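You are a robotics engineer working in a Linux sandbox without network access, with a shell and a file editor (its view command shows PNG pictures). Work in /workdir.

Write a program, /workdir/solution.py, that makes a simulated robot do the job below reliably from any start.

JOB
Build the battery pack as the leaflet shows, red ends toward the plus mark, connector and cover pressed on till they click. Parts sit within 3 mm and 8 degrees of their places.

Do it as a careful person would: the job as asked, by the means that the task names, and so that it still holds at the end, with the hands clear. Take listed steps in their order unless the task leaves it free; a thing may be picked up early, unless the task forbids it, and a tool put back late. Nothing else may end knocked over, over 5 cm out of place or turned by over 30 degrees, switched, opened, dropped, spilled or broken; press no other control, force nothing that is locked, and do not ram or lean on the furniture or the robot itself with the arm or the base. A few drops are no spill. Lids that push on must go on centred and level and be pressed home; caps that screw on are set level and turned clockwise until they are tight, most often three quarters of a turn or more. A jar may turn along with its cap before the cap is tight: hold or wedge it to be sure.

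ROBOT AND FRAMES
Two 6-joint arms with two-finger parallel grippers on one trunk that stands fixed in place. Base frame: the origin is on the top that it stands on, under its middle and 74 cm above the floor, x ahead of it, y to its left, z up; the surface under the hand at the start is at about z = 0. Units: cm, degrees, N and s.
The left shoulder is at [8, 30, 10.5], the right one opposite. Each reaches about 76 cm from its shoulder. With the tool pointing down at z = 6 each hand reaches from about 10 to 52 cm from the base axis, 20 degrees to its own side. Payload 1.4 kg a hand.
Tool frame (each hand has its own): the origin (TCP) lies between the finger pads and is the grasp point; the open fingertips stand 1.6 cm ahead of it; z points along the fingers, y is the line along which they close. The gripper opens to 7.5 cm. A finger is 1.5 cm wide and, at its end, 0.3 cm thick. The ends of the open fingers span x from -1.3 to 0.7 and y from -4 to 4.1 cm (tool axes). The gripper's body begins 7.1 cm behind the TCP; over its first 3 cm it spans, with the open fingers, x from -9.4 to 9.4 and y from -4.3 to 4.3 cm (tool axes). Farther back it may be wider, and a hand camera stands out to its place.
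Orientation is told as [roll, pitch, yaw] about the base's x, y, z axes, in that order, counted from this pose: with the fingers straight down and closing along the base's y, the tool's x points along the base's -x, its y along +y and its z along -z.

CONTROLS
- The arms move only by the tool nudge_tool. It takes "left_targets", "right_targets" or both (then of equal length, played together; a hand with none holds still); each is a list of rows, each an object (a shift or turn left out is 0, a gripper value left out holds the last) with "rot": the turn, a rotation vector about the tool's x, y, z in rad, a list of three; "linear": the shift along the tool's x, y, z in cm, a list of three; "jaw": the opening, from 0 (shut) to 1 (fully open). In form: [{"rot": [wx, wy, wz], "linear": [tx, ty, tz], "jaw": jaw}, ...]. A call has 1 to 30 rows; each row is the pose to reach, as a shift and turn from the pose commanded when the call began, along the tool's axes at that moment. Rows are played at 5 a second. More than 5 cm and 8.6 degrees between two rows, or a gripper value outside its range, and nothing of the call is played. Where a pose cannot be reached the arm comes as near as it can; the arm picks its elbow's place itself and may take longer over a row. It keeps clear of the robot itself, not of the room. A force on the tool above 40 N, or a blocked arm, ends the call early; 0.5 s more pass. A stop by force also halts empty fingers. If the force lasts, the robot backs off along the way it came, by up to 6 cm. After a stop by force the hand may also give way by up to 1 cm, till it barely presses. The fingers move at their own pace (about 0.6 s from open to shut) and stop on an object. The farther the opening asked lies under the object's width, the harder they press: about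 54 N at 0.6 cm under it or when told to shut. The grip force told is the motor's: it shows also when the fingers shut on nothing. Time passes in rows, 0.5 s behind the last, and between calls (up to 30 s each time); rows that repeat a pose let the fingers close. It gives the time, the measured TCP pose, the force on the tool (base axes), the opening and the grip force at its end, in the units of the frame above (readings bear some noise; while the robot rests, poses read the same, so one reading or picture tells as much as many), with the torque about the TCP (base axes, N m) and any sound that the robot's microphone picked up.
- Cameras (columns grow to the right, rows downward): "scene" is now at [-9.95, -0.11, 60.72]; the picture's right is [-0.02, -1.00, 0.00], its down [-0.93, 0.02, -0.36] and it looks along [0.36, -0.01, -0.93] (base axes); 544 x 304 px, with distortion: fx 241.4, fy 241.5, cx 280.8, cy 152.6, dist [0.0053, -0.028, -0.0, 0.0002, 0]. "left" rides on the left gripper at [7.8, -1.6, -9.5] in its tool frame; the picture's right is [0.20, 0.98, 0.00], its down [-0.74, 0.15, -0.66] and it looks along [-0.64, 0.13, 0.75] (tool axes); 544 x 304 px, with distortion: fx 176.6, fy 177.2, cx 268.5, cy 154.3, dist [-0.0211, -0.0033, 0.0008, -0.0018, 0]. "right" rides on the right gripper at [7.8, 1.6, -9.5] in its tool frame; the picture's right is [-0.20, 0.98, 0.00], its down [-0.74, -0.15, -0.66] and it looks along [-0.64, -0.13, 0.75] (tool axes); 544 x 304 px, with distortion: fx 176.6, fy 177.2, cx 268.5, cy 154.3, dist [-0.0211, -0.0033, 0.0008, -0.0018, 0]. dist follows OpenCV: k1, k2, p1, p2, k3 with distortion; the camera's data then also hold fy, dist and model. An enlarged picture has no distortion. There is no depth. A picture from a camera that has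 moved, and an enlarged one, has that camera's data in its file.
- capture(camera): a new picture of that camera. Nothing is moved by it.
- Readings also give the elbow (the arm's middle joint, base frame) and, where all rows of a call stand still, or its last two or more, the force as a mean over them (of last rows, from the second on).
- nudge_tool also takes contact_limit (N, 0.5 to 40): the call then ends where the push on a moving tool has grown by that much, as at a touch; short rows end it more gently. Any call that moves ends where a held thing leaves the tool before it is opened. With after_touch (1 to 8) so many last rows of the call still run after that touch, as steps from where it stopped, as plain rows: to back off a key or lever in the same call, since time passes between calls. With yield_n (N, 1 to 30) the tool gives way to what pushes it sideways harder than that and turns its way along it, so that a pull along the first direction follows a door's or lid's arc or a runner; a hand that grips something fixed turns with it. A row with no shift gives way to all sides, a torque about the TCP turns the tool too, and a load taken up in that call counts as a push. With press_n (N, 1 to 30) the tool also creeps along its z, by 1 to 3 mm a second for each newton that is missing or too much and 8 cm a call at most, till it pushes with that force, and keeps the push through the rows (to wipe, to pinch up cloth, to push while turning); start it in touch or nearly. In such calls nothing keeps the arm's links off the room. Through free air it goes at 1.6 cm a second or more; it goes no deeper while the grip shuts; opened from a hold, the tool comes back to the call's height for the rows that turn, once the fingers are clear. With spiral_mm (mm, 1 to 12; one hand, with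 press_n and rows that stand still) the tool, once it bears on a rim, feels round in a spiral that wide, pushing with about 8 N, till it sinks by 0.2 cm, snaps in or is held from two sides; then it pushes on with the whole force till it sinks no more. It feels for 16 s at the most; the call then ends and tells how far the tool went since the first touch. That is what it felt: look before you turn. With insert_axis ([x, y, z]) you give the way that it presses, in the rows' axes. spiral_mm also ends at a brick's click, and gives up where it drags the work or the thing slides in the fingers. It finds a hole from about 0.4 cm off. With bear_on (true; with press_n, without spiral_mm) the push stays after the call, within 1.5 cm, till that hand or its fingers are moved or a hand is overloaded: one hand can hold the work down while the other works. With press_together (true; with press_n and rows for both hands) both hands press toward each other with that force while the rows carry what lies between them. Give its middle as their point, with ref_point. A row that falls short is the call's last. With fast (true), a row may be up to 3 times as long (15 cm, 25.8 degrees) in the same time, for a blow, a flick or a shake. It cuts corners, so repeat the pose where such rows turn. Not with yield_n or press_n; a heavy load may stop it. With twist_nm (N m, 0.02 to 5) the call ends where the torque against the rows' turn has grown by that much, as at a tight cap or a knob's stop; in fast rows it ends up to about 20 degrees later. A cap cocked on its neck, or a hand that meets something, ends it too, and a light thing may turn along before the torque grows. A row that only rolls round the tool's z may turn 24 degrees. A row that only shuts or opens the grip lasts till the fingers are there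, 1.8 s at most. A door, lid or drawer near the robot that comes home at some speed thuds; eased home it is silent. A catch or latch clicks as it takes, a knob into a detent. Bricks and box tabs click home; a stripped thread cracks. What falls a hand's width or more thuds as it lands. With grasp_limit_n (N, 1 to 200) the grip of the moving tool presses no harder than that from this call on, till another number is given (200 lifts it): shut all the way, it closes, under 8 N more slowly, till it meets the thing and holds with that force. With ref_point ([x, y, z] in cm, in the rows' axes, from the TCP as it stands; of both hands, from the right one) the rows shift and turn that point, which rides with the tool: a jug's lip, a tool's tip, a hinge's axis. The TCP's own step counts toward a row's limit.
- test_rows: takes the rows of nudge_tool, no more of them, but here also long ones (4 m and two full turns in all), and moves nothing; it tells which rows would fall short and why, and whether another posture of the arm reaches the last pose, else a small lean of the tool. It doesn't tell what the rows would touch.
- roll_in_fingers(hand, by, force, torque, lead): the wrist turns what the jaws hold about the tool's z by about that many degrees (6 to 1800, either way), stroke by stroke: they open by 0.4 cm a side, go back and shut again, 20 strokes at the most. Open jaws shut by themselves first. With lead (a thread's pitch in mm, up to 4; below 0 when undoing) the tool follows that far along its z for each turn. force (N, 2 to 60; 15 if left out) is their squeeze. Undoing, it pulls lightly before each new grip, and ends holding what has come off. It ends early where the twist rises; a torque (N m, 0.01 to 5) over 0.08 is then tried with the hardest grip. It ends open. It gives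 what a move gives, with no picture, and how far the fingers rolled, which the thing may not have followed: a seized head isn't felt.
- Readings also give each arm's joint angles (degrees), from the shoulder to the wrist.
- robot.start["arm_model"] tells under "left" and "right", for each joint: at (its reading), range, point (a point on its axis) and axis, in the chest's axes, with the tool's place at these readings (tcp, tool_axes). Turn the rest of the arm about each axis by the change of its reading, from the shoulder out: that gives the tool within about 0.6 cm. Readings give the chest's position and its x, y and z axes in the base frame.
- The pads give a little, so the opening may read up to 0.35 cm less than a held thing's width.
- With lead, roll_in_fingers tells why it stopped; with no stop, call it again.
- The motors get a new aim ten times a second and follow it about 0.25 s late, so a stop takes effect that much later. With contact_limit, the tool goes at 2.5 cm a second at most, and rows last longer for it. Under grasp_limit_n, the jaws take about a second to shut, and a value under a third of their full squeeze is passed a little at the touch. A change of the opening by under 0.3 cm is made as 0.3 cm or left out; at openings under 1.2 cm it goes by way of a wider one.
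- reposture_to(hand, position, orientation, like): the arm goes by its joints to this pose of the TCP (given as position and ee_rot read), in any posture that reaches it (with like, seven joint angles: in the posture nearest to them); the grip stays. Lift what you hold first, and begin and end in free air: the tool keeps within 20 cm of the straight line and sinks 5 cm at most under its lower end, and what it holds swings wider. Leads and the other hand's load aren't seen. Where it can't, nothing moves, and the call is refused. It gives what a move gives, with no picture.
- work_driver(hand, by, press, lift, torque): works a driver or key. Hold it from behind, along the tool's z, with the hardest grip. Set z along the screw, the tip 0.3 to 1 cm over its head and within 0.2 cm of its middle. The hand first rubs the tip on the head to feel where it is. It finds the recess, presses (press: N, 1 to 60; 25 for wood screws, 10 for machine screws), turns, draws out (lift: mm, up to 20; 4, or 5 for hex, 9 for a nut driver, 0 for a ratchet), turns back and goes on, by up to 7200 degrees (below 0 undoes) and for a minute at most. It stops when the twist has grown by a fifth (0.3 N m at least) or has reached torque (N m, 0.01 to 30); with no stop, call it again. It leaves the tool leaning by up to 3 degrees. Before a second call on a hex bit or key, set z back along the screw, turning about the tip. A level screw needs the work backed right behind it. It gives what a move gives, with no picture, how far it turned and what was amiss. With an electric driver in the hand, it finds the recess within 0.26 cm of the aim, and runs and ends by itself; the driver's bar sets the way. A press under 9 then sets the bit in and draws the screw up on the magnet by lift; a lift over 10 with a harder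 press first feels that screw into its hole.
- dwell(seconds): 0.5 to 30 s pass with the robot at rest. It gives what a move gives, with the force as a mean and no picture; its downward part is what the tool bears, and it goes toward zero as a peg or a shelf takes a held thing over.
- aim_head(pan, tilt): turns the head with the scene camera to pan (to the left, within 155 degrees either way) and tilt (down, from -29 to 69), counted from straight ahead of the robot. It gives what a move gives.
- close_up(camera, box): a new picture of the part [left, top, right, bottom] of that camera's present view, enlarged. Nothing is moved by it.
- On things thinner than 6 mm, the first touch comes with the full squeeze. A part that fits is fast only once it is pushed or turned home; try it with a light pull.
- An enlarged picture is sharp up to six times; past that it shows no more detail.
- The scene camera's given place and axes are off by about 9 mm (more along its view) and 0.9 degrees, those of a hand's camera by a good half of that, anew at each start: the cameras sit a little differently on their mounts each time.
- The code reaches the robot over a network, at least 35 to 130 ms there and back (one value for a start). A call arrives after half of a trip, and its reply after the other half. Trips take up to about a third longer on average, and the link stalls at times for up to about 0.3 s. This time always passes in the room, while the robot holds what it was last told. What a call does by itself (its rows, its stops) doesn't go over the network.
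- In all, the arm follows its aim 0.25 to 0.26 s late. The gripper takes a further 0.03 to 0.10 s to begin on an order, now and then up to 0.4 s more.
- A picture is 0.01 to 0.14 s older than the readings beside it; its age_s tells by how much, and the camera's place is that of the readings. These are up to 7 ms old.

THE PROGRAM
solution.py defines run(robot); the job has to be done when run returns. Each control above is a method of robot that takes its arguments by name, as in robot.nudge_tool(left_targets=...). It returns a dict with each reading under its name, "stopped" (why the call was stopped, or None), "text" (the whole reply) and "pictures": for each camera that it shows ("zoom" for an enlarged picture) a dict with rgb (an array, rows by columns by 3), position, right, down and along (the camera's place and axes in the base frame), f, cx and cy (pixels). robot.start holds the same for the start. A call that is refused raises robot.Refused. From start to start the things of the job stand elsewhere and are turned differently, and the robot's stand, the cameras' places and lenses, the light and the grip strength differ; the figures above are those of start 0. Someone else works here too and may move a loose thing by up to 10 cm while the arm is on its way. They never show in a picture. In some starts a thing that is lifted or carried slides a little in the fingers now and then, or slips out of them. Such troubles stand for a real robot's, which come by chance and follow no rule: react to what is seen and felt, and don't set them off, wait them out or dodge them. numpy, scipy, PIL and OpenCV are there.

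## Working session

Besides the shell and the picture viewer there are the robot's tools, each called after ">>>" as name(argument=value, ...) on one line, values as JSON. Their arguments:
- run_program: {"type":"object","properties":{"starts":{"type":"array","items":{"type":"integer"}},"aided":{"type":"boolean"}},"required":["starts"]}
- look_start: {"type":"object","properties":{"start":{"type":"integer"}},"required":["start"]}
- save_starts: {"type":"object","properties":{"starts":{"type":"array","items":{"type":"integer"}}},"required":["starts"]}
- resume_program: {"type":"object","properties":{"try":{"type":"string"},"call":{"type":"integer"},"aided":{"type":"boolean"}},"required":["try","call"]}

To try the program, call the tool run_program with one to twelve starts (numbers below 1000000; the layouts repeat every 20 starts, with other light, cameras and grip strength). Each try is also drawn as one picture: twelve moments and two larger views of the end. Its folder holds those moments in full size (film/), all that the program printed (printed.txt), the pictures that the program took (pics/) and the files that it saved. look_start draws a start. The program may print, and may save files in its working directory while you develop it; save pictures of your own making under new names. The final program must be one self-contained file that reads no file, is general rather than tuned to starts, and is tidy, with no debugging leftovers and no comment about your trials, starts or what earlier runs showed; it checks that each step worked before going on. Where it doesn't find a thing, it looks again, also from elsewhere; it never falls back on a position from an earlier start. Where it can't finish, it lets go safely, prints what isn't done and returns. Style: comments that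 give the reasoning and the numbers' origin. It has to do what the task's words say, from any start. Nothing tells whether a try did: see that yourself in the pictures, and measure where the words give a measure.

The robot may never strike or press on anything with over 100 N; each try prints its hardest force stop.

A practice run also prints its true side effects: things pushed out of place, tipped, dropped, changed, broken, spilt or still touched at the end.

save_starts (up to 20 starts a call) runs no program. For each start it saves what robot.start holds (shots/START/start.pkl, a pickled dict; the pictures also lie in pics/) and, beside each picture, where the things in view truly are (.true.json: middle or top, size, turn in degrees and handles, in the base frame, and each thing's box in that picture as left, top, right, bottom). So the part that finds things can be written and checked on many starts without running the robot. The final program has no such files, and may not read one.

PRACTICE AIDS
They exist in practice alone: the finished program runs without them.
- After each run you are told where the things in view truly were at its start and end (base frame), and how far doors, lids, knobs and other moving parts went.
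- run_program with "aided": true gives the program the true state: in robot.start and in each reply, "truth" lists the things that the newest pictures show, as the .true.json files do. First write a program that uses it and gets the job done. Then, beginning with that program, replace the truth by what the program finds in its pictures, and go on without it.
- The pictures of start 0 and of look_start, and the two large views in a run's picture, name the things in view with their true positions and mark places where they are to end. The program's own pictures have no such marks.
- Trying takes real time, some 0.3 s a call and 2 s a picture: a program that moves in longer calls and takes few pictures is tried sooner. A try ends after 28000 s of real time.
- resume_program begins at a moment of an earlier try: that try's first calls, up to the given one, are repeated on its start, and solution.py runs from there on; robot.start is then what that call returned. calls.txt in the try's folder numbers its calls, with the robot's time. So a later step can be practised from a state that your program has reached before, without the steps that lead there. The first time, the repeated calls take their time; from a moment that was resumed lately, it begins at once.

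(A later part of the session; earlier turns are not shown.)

```bash
cd /workdir; cat dev/src/00_head.py dev/src/30_arm.py
```

```text
"""Builds the battery pack: board, four contact plates, six cells, connector, cover.

The seats leave about half a millimetre of play and the arms are read some millimetres
wrong, so nothing is placed by the readings alone. Shape models of the jig and the parts
are fitted to the edges in enlarged pictures; the hand camera then tells where the held
part stands over its seat, and the arm is corrected until both agree.

All poses are 4 x 4 matrices in the jig's frame: origin on the table under the middle of
the case, z up, y along the case toward the minus mark. Units: cm, degrees, N.
"""
import contextlib
import functools
import itertools
import re

import cv2
import numpy as np
from scipy.optimize import linear_sum_assignment
from scipy.spatial import ConvexHull
from scipy.spatial.transform import Rotation

X, Y, Z = np.eye(3)
HERE = np.eye(4)
inv = np.linalg.inv
norm = np.linalg.norm


class Trouble(Exception):
    """A step didn't come out as it should."""


# ---------------------------------------------------------------------------- geometry

def frame(at=(0, 0, 0), axes=np.eye(3)):
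    """The pose (or stack of poses) with this origin and these axes as columns."""
    pose = np.tile(np.eye(4), np.broadcast_shapes(np.shape(at)[:-1], np.shape(axes)[:-2]) + (1, 1))
    pose[..., :3, :3], pose[..., :3, 3] = axes, at
    return pose


def turn(vector):
    """The pose that turns by this rotation vector."""
    return frame(axes=Rotation.from_rotvec(np.radians(vector)).as_matrix())


def carry(pose, points):
    """Points of a pose's frame, told in the frame around it."""
    if pose.ndim == 3:
        return points @ pose[:, :3, :3].transpose(0, 2, 1) + pose[:, None, :3, 3]
    return points @ pose[:3, :3].T + pose[:3, 3]


def shifted(pose, by):
    """The pose moved by a vector of the frame around it."""
    return frame(by) @ pose


def displaced(step, pivot):
    """The motion that shifts by step[:3] and turns by step[3:], in and about a pivot pose."""
    return pivot @ frame(step[:3]) @ turn(step[3:]) @ inv(pivot)


def between(a, b):
    """Shift and turn, in the outer frame's axes, that bring pose a to pose b."""
    turning = Rotation.from_matrix((b @ inv(a))[..., :3, :3]).as_rotvec(degrees=True)
    return np.concatenate([b[..., :3, 3] - a[..., :3, 3], turning], -1)


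def moved(pose, step):
    """The pose shifted and turned (about its own origin) in the outer frame's axes."""
    step = np.asarray(step, float)
    return frame(pose[..., :3, 3] + step[..., :3], (turn(step[..., 3:]) @ pose)[..., :3, :3])


def unit(v):
    return v / np.maximum(norm(v, axis=-1, keepdims=True), 1e-9)


def angle(a, b):
    return np.degrees(np.arccos(np.clip(unit(a) @ unit(b), -1, 1)))



# -------------------------------------------------------------------------------- arms

JOINTS = [0, 1, 3, 4, 5, 6]         # the third of the seven readings belongs to no joint
FULL_GAP, WIDE = 7.5, 7.2
# Joints 2 to 5 with the hand pointing down, 12 cm up and 24 or 15 cm from the arm's base.
DRAWN_IN = np.array([[2.6, 103, 74.3, 90], [-17.2, 120.3, 76.9, 90]])
PARKED = np.r_[-65, DRAWN_IN[0], 0]         # swung outward, clear of the head's view


def skew(vectors):
    return np.cross(np.eye(3), vectors[..., None, :])


class Linkage:
    """An arm's joints as the robot reads them. Works on whole stacks of poses."""

    def __init__(self, start, side):
        model, chest = start["arm_model"][side], start["chest position"]
        self.at, self.range, self.points, axes = (
            np.array(model[key])[JOINTS] for key in ("at", "range", "point", "axis"))
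        self.points, self.axes = self.points + chest, unit(axes)
        self.tool = frame(np.add(model["tcp"], chest),
                          Rotation.from_matrix(np.transpose(model["tool_axes"])).as_matrix())

    def forward(self, joints):
        """The tool's poses, and their shift and turn for a degree of each joint."""
        change = np.radians(joints - self.at)[..., None, None]
        cross = skew(self.axes)
        links = np.tile(np.eye(4), joints.shape + (1, 1))
        links[..., :3, :3] += np.sin(change) * cross + (1 - np.cos(change)) * (cross @ cross)
        links[..., :3, 3] = self.points - (links[..., :3, :3] @ self.points[..., None])[..., 0]
        for i in range(1, 6):
            links[:, i] = links[:, i - 1] @ links[:, i]
        poses = links[:, 5] @ self.tool
        axes = (links[..., :3, :3] @ self.axes[..., None])[..., 0]
        points = (links[..., :3, :3] @ self.points[..., None])[..., 0] + links[..., :3, 3]
        shifts = np.radians(np.cross(axes, poses[:, None, :3, 3] - points))
        return poses, np.concatenate([shifts, axes], 2).transpose(0, 2, 1)

    def inverse(self, goals):
        """Joint angles for the goals, and the degrees left to the nearest joint's end
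        (below 0 where a goal is out of reach)."""
        offset = goals[:, :2, 3] - self.points[0, :2]
        bearing = np.degrees(np.arctan2(offset[:, 1], offset[:, 0]))
        yaw = np.degrees(np.arctan2(-goals[:, 0, 1], goals[:, 1, 1]))
        joints = np.tile([0., 25, 85, 60, 90, 0], (len(goals), 1))
        sense = np.sign(self.axes[0, 2])        # the left arm is the right one's mirror image
        joints[:, 0], joints[:, 5] = sense * bearing, sense * ((bearing - yaw + 180) % 360 - 180)
        weight = np.array([1, 1, 1, .3, .3, .3])        # a degree counts as 3 mm
        for _ in range(25):
            poses, jacobian = self.forward(joints)
            miss, jacobian = between(poses, goals) * weight, jacobian * weight[:, None]
            back = jacobian.transpose(0, 2, 1)
            step = np.linalg.solve(back @ jacobian + 1e-4 * np.eye(6), back @ miss[..., None])
            step = step[..., 0] / np.maximum(1, np.abs(step).max(1) / 15)
            joints = np.clip(joints + step, *self.range.T)
            if np.abs(step).max() < 1e-3:
                break
        room = np.minimum(joints - self.range[:, 0], self.range[:, 1] - joints).min(1)
        return joints, np.where(norm(miss, axis=1) < .02, room, -1)


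class Arm:
    """One arm: where its hand truly is, and how to bring it somewhere."""

    # What the readings may be off by: the base's place, each joint's zero, the hand's seat
    # on the wrist, and the sag of the three lifting joints for 30 cm of reach.
    DOUBT = np.r_[1.5, 1.5, .2, 1.5, 1, 1.5, 3, 2.5, 2.5, .4, .4, .3, .7, .7, 1, .5, .5, .5]
    PLAY = np.array([.07, .07, .07, .15, .15, .15])         # left over by the gears' play

    def __init__(self, rig, side):
        self.rig, self.side = rig, side
        self.linkage = Linkage(rig.readings, side)
        self.commanded = self.read
        self.mount = inv(self.read) @ camera_pose(rig.readings["pictures"][side])
        self.stiffness, self.evidence = np.diag(1 / self.DOUBT ** 2), np.zeros(len(self.DOUBT))
        self.last_joints, self.last_rest = self.joints, np.zeros(6)
        self.load = self.grip = None        # the held part, and its pose in the tool frame
        self.met_jig = False

    # -- readings

    def reading(self, name):
        return self.rig.readings[f"{self.side}_{name}"]

    @property
    def read(self):
        axes = Rotation.from_euler("xyz", self.reading("ee_rot"), degrees=True).as_matrix()
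        return frame(self.reading("position"), axes @ np.diag([-1, 1, -1]))

    @property
    def joints(self):
        return np.array(self.reading("joint angles"))[JOINTS]

    @property
    def gap(self):
        return self.reading("finger_gap")

    def grips(self, width):
        """The pads give by up to 0.35 cm, and empty fingers shut to nothing."""
        return max(width - .4, .05) < self.gap < width + .25

    # -- from readings to the truth and back

    def error_terms(self, joints):
        poses, jacobian = self.linkage.forward(joints)
        seat = np.zeros_like(jacobian)
        seat[:, :3, :3] = seat[:, 3:, 3:] = poses[:, :3, :3]
        reach = norm(poses[:, :2, 3] - self.linkage.points[0, :2], axis=1)[:, None, None]
        base = np.broadcast_to(np.eye(6, 3), (len(joints), 6, 3))
        return np.concatenate([base, jacobian, seat, jacobian[..., 1:4] * (reach / 30 - 1)], 2)

    def error(self, joints):
        """Shift and turn from the read to the true hand. What the fitted terms left
        unexplained at the last look still holds nearby."""
        near = np.exp(-.5 * np.sum(((joints - self.last_joints) / 15) ** 2, 1))
        fitted = np.linalg.solve(self.stiffness, self.evidence)
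        return self.error_terms(joints) @ fitted + near[:, None] * self.last_rest

    def learn(self, true_hand):
        """Takes in where a look at the jig has shown the hand to be."""
        joints = self.joints[None]
        terms, seen = self.error_terms(joints)[0], between(self.read, inv(self.rig.base) @ true_hand)
        # A second look from the same posture tells nothing new about the terms.
        if not self.evidence.any() or norm(joints - self.last_joints) > 6:
            self.stiffness += terms.T @ (terms / self.PLAY[:, None] ** 2)
            self.evidence += terms.T @ (seen / self.PLAY ** 2)
        self.last_joints = joints[0]
        self.last_rest = seen - terms @ np.linalg.solve(self.stiffness, self.evidence)

    def move_origin(self, by):
        """Takes in that the TCP lies elsewhere than thought, seen from the hand's camera."""
        self.mount = frame(-by) @ self.mount
        self.evidence += self.stiffness[:, 9:12] @ by       # the terms of the hand's seat

    @property
    def hand(self):
        return self.rig.base @ moved(self.read, self.error(self.joints[None])[0])

    @property
    def fingers(self):
        return fingers_shape(round(max(self.gap, 0), 2)), self.hand

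    @property
    def tips(self):
        return carry(self.hand, hand_points(self.gap)[0])

    @property
    def limbs(self):
        """The arm's rough bulk, for what it hides from the head's camera."""
        wrist = carry(self.read, np.array([[-4.4, 0, -24], [-2, 0, -2]]))
        ends = [self.linkage.points[1], np.array(self.reading("elbow")), *wrist]
        return Shape([rod(a, b, 7) for a, b in zip(ends, ends[1:])]), self.rig.base

    def look(self, points=None, zoom=1.):
        return self.rig.look(self.side, self.hand @ self.mount, points, zoom)

    def hands_at(self, joints):
        return self.rig.base @ moved(self.linkage.forward(joints)[0], self.error(joints))

    def solve(self, hands):
        """Readings, joint angles and room to the joints' ends with the hand at these poses."""
        readings = goals = inv(self.rig.base) @ hands
        joints, room = self.linkage.inverse(goals)
        for _ in range(2):
            readings = moved(goals, -self.error(joints))
            joints, room = self.linkage.inverse(readings)
        return readings, joints, room

    # -- moving

    def rows(self, poses, longest=(4.5, 8)):
        """Poses on straight lines from the commanded pose through the given ones."""
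        rows = [self.commanded]
        for pose in poses:
            start, step = rows[-1], between(rows[-1], pose)
            count = int(np.ceil(max(norm(step[:3]) / longest[0], norm(step[3:]) / longest[1], 1)))
            rows += [moved(start, step * (i + 1) / count) for i in range(count)]
        return rows[1:]

    def targets(self, rows, gap=None):
        jaw = {} if gap is None else {"jaw": float(np.clip(gap / FULL_GAP, 0, 1))}
        steps = between(np.eye(4), inv(self.commanded) @ np.array(rows))
        return {f"{self.side}_targets": [
            {"linear": step[:3].tolist(), "rot": np.radians(step[3:]).tolist(), **jaw}
            for step in steps]}

    def play(self, poses, gap=None, longest=(4.5, 8), **options):
        """Commands read poses; true if nothing stopped the arm short of the last one."""
        rows = self.rows(poses, longest)
        while rows:
            batch, rows = rows[:30], rows[30:]
            reply = self.rig.call("nudge_tool", **self.targets(batch, gap), **options)
            short = re.search(r"as far as the arm can:([^(]*)", reply["text"])
            if reply["stopped"] or short and str(len(batch)) in re.findall(r"\d+", short[1]):
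                self.relax()
                return False
            self.commanded = batch[-1]
        return True

    def relax(self):
        """Commands the pose that is read. That takes the force off whatever the hand bears
        on; and after a press or a stop it is the only way to know the command again."""
        self.commanded = self.read
        try:
            self.rig.call("reposture_to", hand=self.side, position=self.reading("position"),
                          orientation=self.reading("ee_rot"), like=self.reading("joint angles"))
        except self.rig.robot.Refused:
            pass

    def set_gap(self, gap, **options):
        self.play([self.commanded] * 2, gap, **options)

    def shift(self, by, gap=None, **options):
        """A straight move from the commanded pose."""
        return self.play([shifted(self.commanded, np.asarray(by) @ self.rig.base[:3, :3])],
                         gap, **options)

    def trim(self, hand, tolerance=.05):
        """Brings the hand exactly to a pose nearby.

        A joint sticks up to 0.5 degrees short of its aim and then jumps, so the aim is
        moved on by most of what is missing till the readings agree.
        """
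        goal = self.solve(hand[None])[0][0]
        lead = between(goal, self.commanded)
        for attempt in range(7):
            miss = between(self.read, goal)
            if norm(miss[:2]) < tolerance and abs(miss[2]) < .18 and norm(miss[3:]) < .45:
                break
            lead = np.clip(lead + .7 * miss, -.6, .6) if attempt or norm(miss[:3]) < .6 else 0 * miss
            if not self.play([moved(goal, lead)] * 2, longest=(.8, 4)):
                raise Trouble("the hand was stopped short of its place")


class Rig:
    """The robot: its calls, its newest readings and its cameras."""

    def __init__(self, robot):
        self.robot, self.readings = robot, dict(robot.start)
        self.cameras = robot.start["pictures"]
        self.tints = {name: table_colour(picture) for name, picture in self.cameras.items()}
        self.base, self.latched = HERE, False
        self.mishaps = Trouble, robot.Refused
        self.arms = [Arm(self, side) for side in ("left", "right")]

    def call(self, name, **arguments):
        reply = getattr(self.robot, name)(**arguments)
        self.readings.update(reply)
        # A catch snaps as it takes and pops as it lets go.
        for sound in re.findall("snap|click|pop", "".join(re.findall("heard:.*", reply["text"]))):
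            self.latched = sound != "pop"
        return reply

    def look(self, camera, pose=None, points=None, zoom=1.):
        """A view from the camera at this pose, enlarged round the points (or all over)."""
        wide = self.cameras[camera]
        size = np.array(wide["rgb"].shape[1::-1], float)
        low, high, extent = np.zeros(2), size, size / zoom
        boxes = [[*low, *high]] if points is None and zoom > 1 else []
        if points is not None:
            local = carry(inv(pose), points)
            flat = np.clip(local[:, :2] / np.maximum(local[:, 2:], .1), -1.8, 1.8)
            flat *= 1 + wide["dist"][0] * np.sum(flat ** 2, 1, keepdims=True)
            pixels = np.clip(wide["f"] * flat + (wide["cx"], wide["cy"]), 0, size)
            low, high = pixels.min(0), pixels.max(0)
        # As few tiles as cover it, overlapping by a twentieth.
        count = np.ceil(np.maximum((high - low) / extent - .05, .01) / .95 - 1e-6).astype(int)
        places = [(a + b) / 2 + (np.arange(n) - (n - 1) / 2) * .95 * e - e / 2
                  for a, b, n, e in zip(low, high, count, extent)]
        for corner in itertools.product(*places):
            corner = np.clip(corner, 0, size - extent)
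            boxes.append([*corner, *(corner + extent)])
        tiles = [self.call("close_up", camera=camera, box=list(map(float, box)))["pictures"]["zoom"]
                 for box in boxes]
        picture = stitched(tiles)
        pixels = picture["rgb"][::5, ::5].reshape(-1, 3) / self.tints[camera]
        bare = pixels[(norm(chroma(pixels), axis=1) < .06) & (pixels[:, 1] > .7), 1]
        level = np.percentile(bare, 65) if len(bare) > len(pixels) / 20 else 1.2
        return View(picture, self.tints[camera] * level,
                    self.base @ camera_pose(tiles[0]) if pose is None else pose)
```

```bash
cd /workdir; cat dev/src/20_vision.py dev/src/25_search.py
```

```text
# ------------------------------------------------------------------- fitting to pictures

def camera_pose(picture):
    """The pose of a camera in the base frame, as the robot reads it."""
    axes = np.array([picture[k] for k in ("right", "down", "along")]).T
    return frame(picture["position"], Rotation.from_matrix(axes).as_matrix())


def chroma(colour):
    """Red-green and yellow-blue content, whatever the brightness."""
    r, g, b = np.moveaxis(colour, -1, 0)
    return np.stack([r - g, (r + g) / 2 - b], -1) / ((r + g + b)[..., None] / 3 + .08)


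def contrast(step):
    """A colour step with its brightness counted down: shadows change that the most."""
    return step - .5 * step.mean(-1, keepdims=True)


def table_colour(picture):
    """The table fills most of any wide picture, so the commonest bright colour is its own."""
    pixels = picture["rgb"][::3, ::3].reshape(-1, 3).astype(float)
    pixels = pixels[pixels.sum(1) > np.percentile(pixels.sum(1), 40)]
    colour, tints = np.median(pixels, 0), chroma(pixels / 255)
    for width in (.15, .08, .04, .04):
        colour = np.median(pixels[norm(tints - chroma(colour / 255), axis=1) < width], 0)
    return colour


def lens(picture):
    return np.array([[picture["f"], 0, picture["cx"]], [0, picture["f"], picture["cy"]], [0, 0, 1]])


def stitched(tiles):
    """Enlarged pictures joined into one. Each has its own exposure, so each is made as
    bright as those before it where they overlap."""
    f = max(tile["f"] for tile in tiles)
    corners = np.array([inv(lens(tile)) @ (u, v, 1) for tile in tiles
                        for u, v in ((0, 0), np.subtract(tile["rgb"].shape[1::-1], 1))])[:, :2] * f
    cx, cy = -corners.min(0)
    size = tuple(np.ptp(corners, axis=0).astype(int) + 1)
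    joined = {"f": f, "cx": cx, "cy": cy, "rgb": np.zeros((*size[::-1], 3), np.float32)}
    for tile in tiles:
        warp, rgb = (lens(joined) @ inv(lens(tile)))[:2], tile["rgb"].astype(np.float32)
        inside = cv2.warpAffine(np.ones(rgb.shape[:2]), warp, size, flags=cv2.INTER_NEAREST) > 0
        new = cv2.warpAffine(rgb, warp, size, flags=cv2.INTER_CUBIC, borderMode=cv2.BORDER_REPLICATE)[inside]
        old = joined["rgb"][inside]
        fair = (np.maximum(new, old).max(1) < 250) & (np.minimum(new, old).max(1) > 10)
        joined["rgb"][inside] = new * (old[fair].sum() + 1) / (new[fair].sum() + 1)
    return joined


class View:
    """One picture without distortion, its colours divided by the table's."""

    def __init__(self, picture, white, pose):
        self.f, self.centre = picture["f"], np.array([picture["cx"], picture["cy"]])
        self.image = (picture["rgb"] / white).astype(np.float32)
        self.size = np.array(self.image.shape[1::-1])
        self.pose = pose

    @property
    def eye(self):
        return self.pose[:3, 3]

    def rays(self, pixels):
        local = np.concatenate([(pixels - self.centre) / self.f, np.ones_like(pixels[..., :1])], -1)
        return unit(local) @ self.pose[:3, :3].T

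    def project(self, points):
        local = carry(inv(self.pose), points)
        return self.f * local[..., :2] / np.maximum(local[..., 2:], 1e-3) + self.centre

    def shows(self, pixels, margin=2):
        return ((pixels > margin) & (pixels < self.size - 1 - margin)).all(-1)

    def sample(self, pixels, blur=.7):
        image = cv2.GaussianBlur(self.image, (0, 0), blur)
        pixels = pixels.astype(np.float32)
        return cv2.remap(image, pixels[..., 0], pixels[..., 1], cv2.INTER_LINEAR,
                         borderMode=cv2.BORDER_REPLICATE)


def cast_all(things, eye, rays):
    """Distance and colour at which rays first meet any of the (shape, pose) pairs."""
    depth, colour = np.full(len(rays), np.inf), np.ones((len(rays), 3))
    for shape, pose in things:
        d, c, normal = shape.cast(pose, eye, rays)
        colour[d < depth] = lit(c, normal)[d < depth]
        depth = np.minimum(depth, d)
    return depth, colour


def outline(shape, pose, view, others, spacing):
    """Points on the edges that the view should show.

    Gives the points, the edge's normal in the picture, the colours expected before and
    behind the edge along that normal, and whether it is a crease between two seen faces.
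    """
    eye = view.eye
    ends, normals = carry(pose, shape.edges[:, :2]), shape.edges[:, 2:] @ pose[:3, :3].T
    facing = np.einsum("eki,ei->ek", normals, unit(eye - ends.mean(1)))
    order = np.argsort(-facing, axis=1)
    normals = np.take_along_axis(normals, order[..., None], 1)
    crease = facing.min(1) > 0
    smooth = shape.edge_plain | (np.sum(normals[:, 0] * normals[:, 1], 1) > .9)
    wanted = (facing.max(1) > 0) & ~(crease & smooth)
    along = ends[:, 1] - ends[:, 0]
    sight = ends.mean(1) - eye
    pixels = view.f * norm(np.cross(along, unit(sight)), axis=1) / norm(sight, axis=1)
    count = np.where(wanted & (pixels > 1.5), np.clip(np.round(pixels / spacing), 1, 200), 0)
    count = count.astype(int)
    e = np.repeat(np.arange(len(count)), count)
    share = (np.arange(len(e)) - np.repeat(np.cumsum(count) - count, count) + .5) / count[e]
    points = ends[e, 0] + along[e] * share[:, None]
    seen = view.shows(view.project(points))
    e, points = e[seen], points[seen]
    front, back, along, crease = normals[e, 0], normals[e, 1], unit(along[e]), crease[e]
    # 'out' leads across the line of sight, away from the face that is turned to the camera.
    out = unit(np.cross(points - eye, along))
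    out *= np.sign(np.sum(out * (back - front * np.sum(front * back, 1)[:, None]), 1))[:, None]
    bulge = np.where(crease[:, None], unit(front + back), out)
    points = points + shape.edge_radius[e, None] * (bulge - front - back)
    distance = norm(points - eye, axis=1)
    rays = unit(points + out * (distance / view.f * .7)[:, None] - eye)
    depth, behind = cast_all(others, eye, rays)
    own_depth, *own = shape.cast(pose, eye, rays, skip=shape.owner[e])
    behind = np.where((own_depth < depth)[:, None], lit(*own, rays, behind), behind)
    before = lit(shape.edge_colour[e], front, rays, behind)
    behind[crease] = lit(shape.edge_colour[e], back, rays, behind)[crease]
    seen = np.minimum(depth, own_depth) > distance * (1 - 3 / view.f) - .02
    seen &= norm(behind - before, axis=1) > .12 * norm(behind + before, axis=1) / 2
    tangent = unit(view.project(points + .01 * along) - view.project(points))
    normal = tangent[:, ::-1] * (1, -1)
    side = np.sum(normal * (view.project(points + .01 * out) - view.project(points)), 1)
    return [a[seen] for a in (points, normal * np.sign(side)[:, None], before, behind, crease)]


def edge_candidates(view, pixels, normal, before, behind, reach):
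    """Places along each normal (in pixels) where the picture has the expected colour step,
    each with a score from 0 to 1."""
    step = max(1., reach / 14)
    offsets = step * np.arange(-np.ceil(reach / step) - 3, np.ceil(reach / step) + 3.5)
    line = pixels[:, None] + normal[:, None] * offsets[:, None]
    aside = normal[:, None, ::-1] * (1.5, -1.5)
    strips = view.sample(np.vstack([line - aside, line, line + aside]), .7 * step)
    profile = strips.reshape(3, *line.shape[:2], 3).mean(0)
    rise = contrast(profile[:, 2:] - profile[:, :-2])
    strength = norm(rise, axis=2)
    low, mid, high = strength[:, 1:-3], strength[:, 2:-2], strength[:, 3:-1]
    place = offsets[3:-3] + step * .5 * (low - high) / np.minimum(low - 2 * mid + high, -1e-6)
    agree = np.einsum("nki,ni->nk", unit(rise[:, 2:-2]), unit(contrast(behind - before)))
    # Under 0.012 a step is grain; from 0.05 on (a tenth of the case's grey) it is sure.
    score = ((mid >= low) & (mid > high)) * np.clip((mid - .012) / .04, 0, 1)
    score *= np.clip(agree, 0, 1) ** 3 * view.shows(line[:, 3:-3], 1)
    for side, colour in ((profile[:, 1:-5], before), (profile[:, 5:-1], behind)):
        expected = chroma(colour)[:, None]
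        score *= np.exp(-.5 * (norm(chroma(side) - expected, axis=2)
                               / (.25 + .3 * norm(expected, axis=2))) ** 2)
    best = np.argsort(-score, axis=1)[:, :6]
    return np.take_along_axis(place, best, 1), np.take_along_axis(score, best, 1)


class Fit:
    """The pose of a shape in some views, found from a guess that may be off by `spread`.

    spread holds three shifts and three turns, in and about the pivot pose. `quality` is the
    share of the expected edges that were found and `error` the spread that remains.
    Blur and glare swell an outline, which would make a thin part seem much nearer; so that
    swelling is a seventh unknown.
    """

    def __init__(self, shape, guess, views, others, spread, pivot=None, reaches=(10, 4, 2.5)):
        self.pivot = frame(guess[:3, 3]) if pivot is None else pivot
        self.spread = np.append(spread, .02)
        self.step, self.pose = np.zeros(7), guess
        self.quality, self.count, self.error = 0., 0, self.spread
        for stage, reach in enumerate(reaches):
            found = [self.measure(shape, view, others, reach) for view in views]
            found = [f for f in found if f]
            if not found:
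                self.quality = 0.
                return
            lever, place, score = (np.vstack(column) for column in zip(*found))
            self.solve(lever, place, score, reach, search=stage == 0 and reach > 5)
            self.pose = displaced(self.step[:6], self.pivot) @ guess

    def measure(self, shape, view, others, reach):
        """For each edge point: its pixels per unit of step, and its candidates."""
        points, normal, before, behind, crease = outline(shape, self.pose, view, others, 4 + reach / 5)
        if len(points) < 4:
            return None
        pixels = view.project(points)
        pivot = self.pivot @ frame(self.step[:3])
        lever = [np.sum((view.project(carry(displaced(1e-3 * axis, pivot), points)) - pixels)
                        * normal, 1) * 1e3 for axis in np.eye(6)]
        lever.append(~crease * view.f / norm(points - view.eye, axis=1))
        pixels = pixels + normal * (lever[6] * self.step[6])[:, None]
        return np.array(lever).T, *edge_candidates(view, pixels, normal, before, behind, reach)

    def solve(self, lever, place, score, reach, search):
        """Pulls the edges to their candidates, ever more narrowly."""
        prior = np.diag(1 / self.spread ** 2)
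        # Neighbouring points share their errors, so many of them count for little more.
        worth = min(1., 150 / len(lever))

        def pull(step, width):
            miss = place - (lever @ step)[:, None]
            weight = score * np.exp(-.5 * (miss / width) ** 2)
            return miss, weight, weight.sum(1)

        def merit(step, width):
            total = self.step + step
            return worth * np.log(.1 + pull(step, width)[2]).sum() - .5 * total @ prior @ total

        def settle(step, widths):
            for width in widths:
                miss, weight, total = pull(step, width)
                trust = worth * total / (total + .1) / max(width / 2, .4) ** 2
                stiffness = lever.T @ (lever * trust[:, None]) + prior
                aim = (weight * miss).sum(1) / (total + 1e-9)
                step = step + np.linalg.solve(
                    stiffness, lever.T @ (trust * aim) - prior @ (self.step + step))
            return step, stiffness

        last = max(.7, reach / 8)
        starts = [(np.zeros(7), reach / 2)]
        if search:      # a likely wrong neighbour is ruled out by trying many starting poses
            trials = np.random.default_rng(0).normal(size=(400, 7)) * self.spread
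            ranked = sorted(trials, key=lambda trial: -merit(trial, reach / 5))
            starts += [(trial, reach / 4) for trial in ranked[:8]]
        results = [settle(step, np.geomspace(width, last, 10)) for step, width in starts]
        step, stiffness = max(results, key=lambda result: merit(result[0], last))
        self.step = self.step + step
        self.count = len(lever)
        self.quality = np.mean(pull(step, max(last, 1.))[2] > .15)
        self.error = np.sqrt(np.diag(inv(stiffness)))



# ------------------------------------------------------------------- searching pictures

def ramp(value, nought, one):
    return np.clip((value - nought) / (one - nought), 0, 1)


class Search:
    """Finds things in a view by their colours, wherever they rest on the supports."""

    def __init__(self, view, supports):
        self.view, self.supports, self.maps = view, supports, {}
        self.open = (view.image.max(2) > 0).astype(np.float32)
        image = cv2.GaussianBlur(view.image, (0, 0), .7)
        self.tint = chroma(image)
        # The light falls off in shadows and toward the picture's rim, so brightness is taken
        # from the table and the mats nearby. In blue they are alike and white stands out most.
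        small = cv2.resize(image, None, fx=1 / 8, fy=1 / 8, interpolation=cv2.INTER_AREA)
        ground = np.min([norm(chroma(small) - chroma(np.array(c)), axis=2) for c in (TABLE, PINK)], 0)
        bare = ((ground < .06) & (small[..., 2] > .55)).astype(np.float32)
        sums = [cv2.GaussianBlur(a, (0, 0), view.f / 100) + 1e-3 for a in (bare * small[..., 2], bare)]
        self.bright = image[..., 2] / cv2.resize(sums[0] / sums[1], tuple(view.size))

    def hide(self, things):
        """Leaves out the parts of the picture that known things cover."""
        for shape, pose in things:
            for solid in shape.bulk:
                pixels = self.view.project(carry(pose, solid.corners))
                if np.abs(pixels).max() < 1e4:      # all of it is in front of the camera
                    cv2.fillConvexPoly(self.open, cv2.convexHull(np.round(pixels).astype(np.int32)), 0)

    def likeness(self, colour):
        """From 0 to 1 for each pixel. Thin things mix with their ground, so half the
        colour's strength is enough where the hue is right."""
        if colour not in self.maps:
            wanted = chroma(np.array(colour, np.float32))
            if norm(wanted) > .2:
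                share = self.tint @ wanted / (wanted @ wanted)
                aside = self.tint @ (wanted[::-1] * (1, -1)) / (wanted @ wanted)
                alike = ramp(share, .25, .55) * np.exp(-(aside / np.maximum(share, .25) / .35) ** 2)
            else:
                shade = (.62, .48) if colour[1] < .5 else (1.08, 1.18)
                alike = ramp(norm(self.tint - wanted, axis=2), .3, .15) * ramp(self.bright, *shade)
            self.maps[colour] = alike.astype(np.float32)
        return self.maps[colour]

    def match(self, colour, points):
        """How like the colour the points look, and whether they can be seen at all."""
        pixels = self.view.project(points).astype(np.float32)
        return [cv2.remap(image, pixels, None, cv2.INTER_LINEAR)
                for image in (self.likeness(colour), self.open)]

    def score(self, shape, key, poses, thinning=1):
        """For each pose: the area that has its expected colour, less what fails to and
        what spills over the outline; and the same as a share of the whole."""
        points, normals, colours, area = shape.skin
        normals = normals[::thinning] @ poses[:, :3, :3].transpose(0, 2, 1)
        points, colours = carry(poses, points[::thinning]), colours[::thinning]
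        facing = np.einsum("nki,ni->nk", normals, unit(self.view.eye - poses[:, :3, 3]))
        right = whole = 1e-6
        for colour in set(map(tuple, colours)) - {STEEL, DARK, OCHRE}:      # mirrors and fine lines
            own = (colours == colour).all(1)
            weight = np.maximum(facing[:, own], 0) * area * thinning
            if colour == WHITE:         # it shows grey but on upward faces
                weight *= normals[:, own, 2] > .7
            alike, seen = self.match(colour, points[:, own])
            right = right + (weight * seen * alike).sum(1)
            whole = whole + (weight * (.3 + .7 * seen)).sum(1)
        # Of two points over each other beside the thing, one lies outside its outline.
        steps = [s for s in itertools.product(np.linspace(-1, 1, 5), repeat=2) if 1 in np.abs(s)]
        rings = [(shape.low + shape.high) / 2 + np.insert(steps, 2, level, 1) * (shape.size / 2 + (.45, .45, 0))
                 for level in (-1, 1)]
        spill = np.minimum(*[np.multiply(*self.match(key, carry(poses, ring))) for ring in rings])
        share = right / whole - .7 * spill.mean(1)
        return whole * (share - .35), share

    def climb(self, shape, key, pose):
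        """The best pose near a rough one, by random steps that take after the best ones."""
        random, free = np.random.default_rng(0), np.eye(6)[[0, 1, 5]]
        length = shape.size[0]
        scatter = np.diag([.2 + length / 8, .2 + min(shape.size[1:]) / 8, 60 / length]) ** 2
        axes = frame(axes=np.c_[pose[:3, 0], np.cross(Z, pose[:3, 0]), Z])
        free[:, :3] = free[:, :3] @ axes[:3, :3].T
        for thinning in (3,) * 7 + (1,) * 3:
            steps = random.multivariate_normal(np.zeros(3), scatter, 48)
            best = steps[np.argsort(-self.score(shape, key, moved(pose, steps @ free), thinning)[0])[:8]]
            pose, scatter = moved(pose, best.mean(0) @ free), .3 * scatter + .7 * best.T @ best / len(best)
        return *np.ravel(self.score(shape, key, pose[None])), pose

    def find(self, shape, key, region):
        """Upright poses and their shares, the best first. key is the colour that gives the
        thing away; region tells which places are worth a look."""
        random, eye = np.random.default_rng(0), self.view.eye
        pixels = random.permutation(np.argwhere(self.likeness(key) * self.open > .5))[:40000]
        rays = self.view.rays(pixels[:, ::-1].astype(float))
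        rays = rays[rays[:, 2] < -.15]
        ground = eye + rays * cast_all(self.supports, eye, rays)[0][:, None]
        worth = region(ground)
        rays, ground = rays[worth], ground[worth]
        if not len(rays):
            return []
        # Each square centimetre that shows the colour gets the same number of guesses.
        _, square, count = np.unique(np.round(ground[:, :2]), axis=0, return_inverse=True,
                                     return_counts=True)
        pick = random.choice(len(rays), int(np.clip(150 * len(count), 3000, 20000)),
                             p=1 / count[square.ravel()] / len(count))
        rays, ground = rays[pick], ground[pick]
        # A guess puts a point of the thing's top on a pixel's ray, at any turn.
        points, normals, colours, _ = shape.skin
        marks = points[(colours == key).all(1) & (normals[:, 2] > .5)]
        marks = marks[random.integers(len(marks), size=len(pick))]
        height = ground[:, 2] + marks[:, 2] - shape.low[2]
        poses = (frame(eye + rays * ((height - eye[2]) / rays[:, 2])[:, None])
                 @ turn(random.uniform(0, 360, (len(pick), 1)) * Z) @ frame(-marks))
        # It rests on what lies under its middle, which the ray may have passed over.
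        under = np.max([np.where(s.clearance(p, poses[:, :3, 3] * (1, 1, 0)) < .01, 2 * p[2, 3], 0)
                        for s, p in self.supports], 0)
        poses = shifted(poses, rays * ((under - ground[:, 2]) / rays[:, 2])[:, None])
        merit = np.concatenate([self.score(shape, key, batch, 7)[1]
                                for batch in np.array_split(poses, len(poses) // 3000 + 1)])
        enough, found, best = max(.15, merit.max() / 2), [], []
        while merit.max() >= enough and len(found) < 24:
            pose = poses[merit.argmax()]
            same = norm(poses[:, :3, 3] - pose[:3, 3], axis=1) < shape.size[0] / 3
            merit[same & (poses[:, :3, 0] @ pose[:3, 0] > .7)] = -1
            found.append(self.climb(shape, key, pose))
        for _, share, pose in sorted(found, key=lambda f: -f[0]):
            if share > .3 and all(shape.clearance(other, carry(pose, points[::10])).mean() > .5
                                  for other, _ in best):
                best.append((pose, share))
        return sorted(best, key=lambda b: -b[1])

    def patches(self, mask, height, bridged):
        """Outlines of the large areas in a mask, as they would lie at a height."""
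        mask = (mask * self.open).astype(np.uint8)
        bridged = int(bridged * self.view.f / norm(self.view.eye))
        for operation, size in ((cv2.MORPH_OPEN, 5), (cv2.MORPH_CLOSE, bridged)):
            mask = cv2.morphologyEx(mask, operation, np.ones((size, size)))
        for contour in cv2.findContours(mask, cv2.RETR_EXTERNAL, cv2.CHAIN_APPROX_NONE)[0]:
            rays = self.view.rays(contour[:, 0].astype(float))
            yield (self.view.eye + rays * (height - self.view.eye[2]) / rays[:, 2:])[:, :2]

    def clearings(self, points):
        """How far each point of a 1 cm grid on the table lies from all that isn't bare table."""
        bare = (norm(self.tint, axis=2) < .07) & (self.bright > .75) & (self.bright < 1.12)
        bare = cv2.erode(cv2.medianBlur((bare * self.open).astype(np.uint8), 3), np.ones((7, 7)))
        seen = cv2.remap(bare, self.view.project(points).astype(np.float32), None, cv2.INTER_NEAREST)
        return cv2.distanceTransform(np.pad(seen, 1), cv2.DIST_L2, 5)[1:-1, 1:-1]

    def pads(self):
        """The pink mats that parts lie on, as boxes half a centimetre high."""
        for points in self.patches(self.likeness(PINK) > .6, .4, 3):
            middle, size, yaw = cv2.minAreaRect(points.astype(np.float32))
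            if min(size) > 2 and max(size) > 8:
                yield Shape([centred((*size, .5), PINK)]), frame((*middle, .25)) @ turn(yaw * Z)

    def leaflets(self):
        """Keep-out wedges for the white boards that stand behind the work. They are 26 cm
        high and lean back by 30 degrees or more; their white begins 0.7 cm off the foot."""
        paper = (np.abs(self.tint[..., 0]) < .1) & (self.tint[..., 1] < -.04) & (self.bright > .85)
        for points in self.patches(paper, 0, 1):
            foot = np.percentile(points[:, 0], 2) - .7
            if foot > JIG.high[0] and np.ptp(points[:, 0]) > 20:
                sides = points[points[:, 0] < foot + 12, 1]
                yield Shape([Solid([(x, y, z) for y in (sides.min() - 6, sides.max() + 6)
                                    for x, z in ((foot, 0), (foot + 12, 26), (foot + 30, 26), (foot + 30, 0))],
                                   WHITE)]), HERE
```

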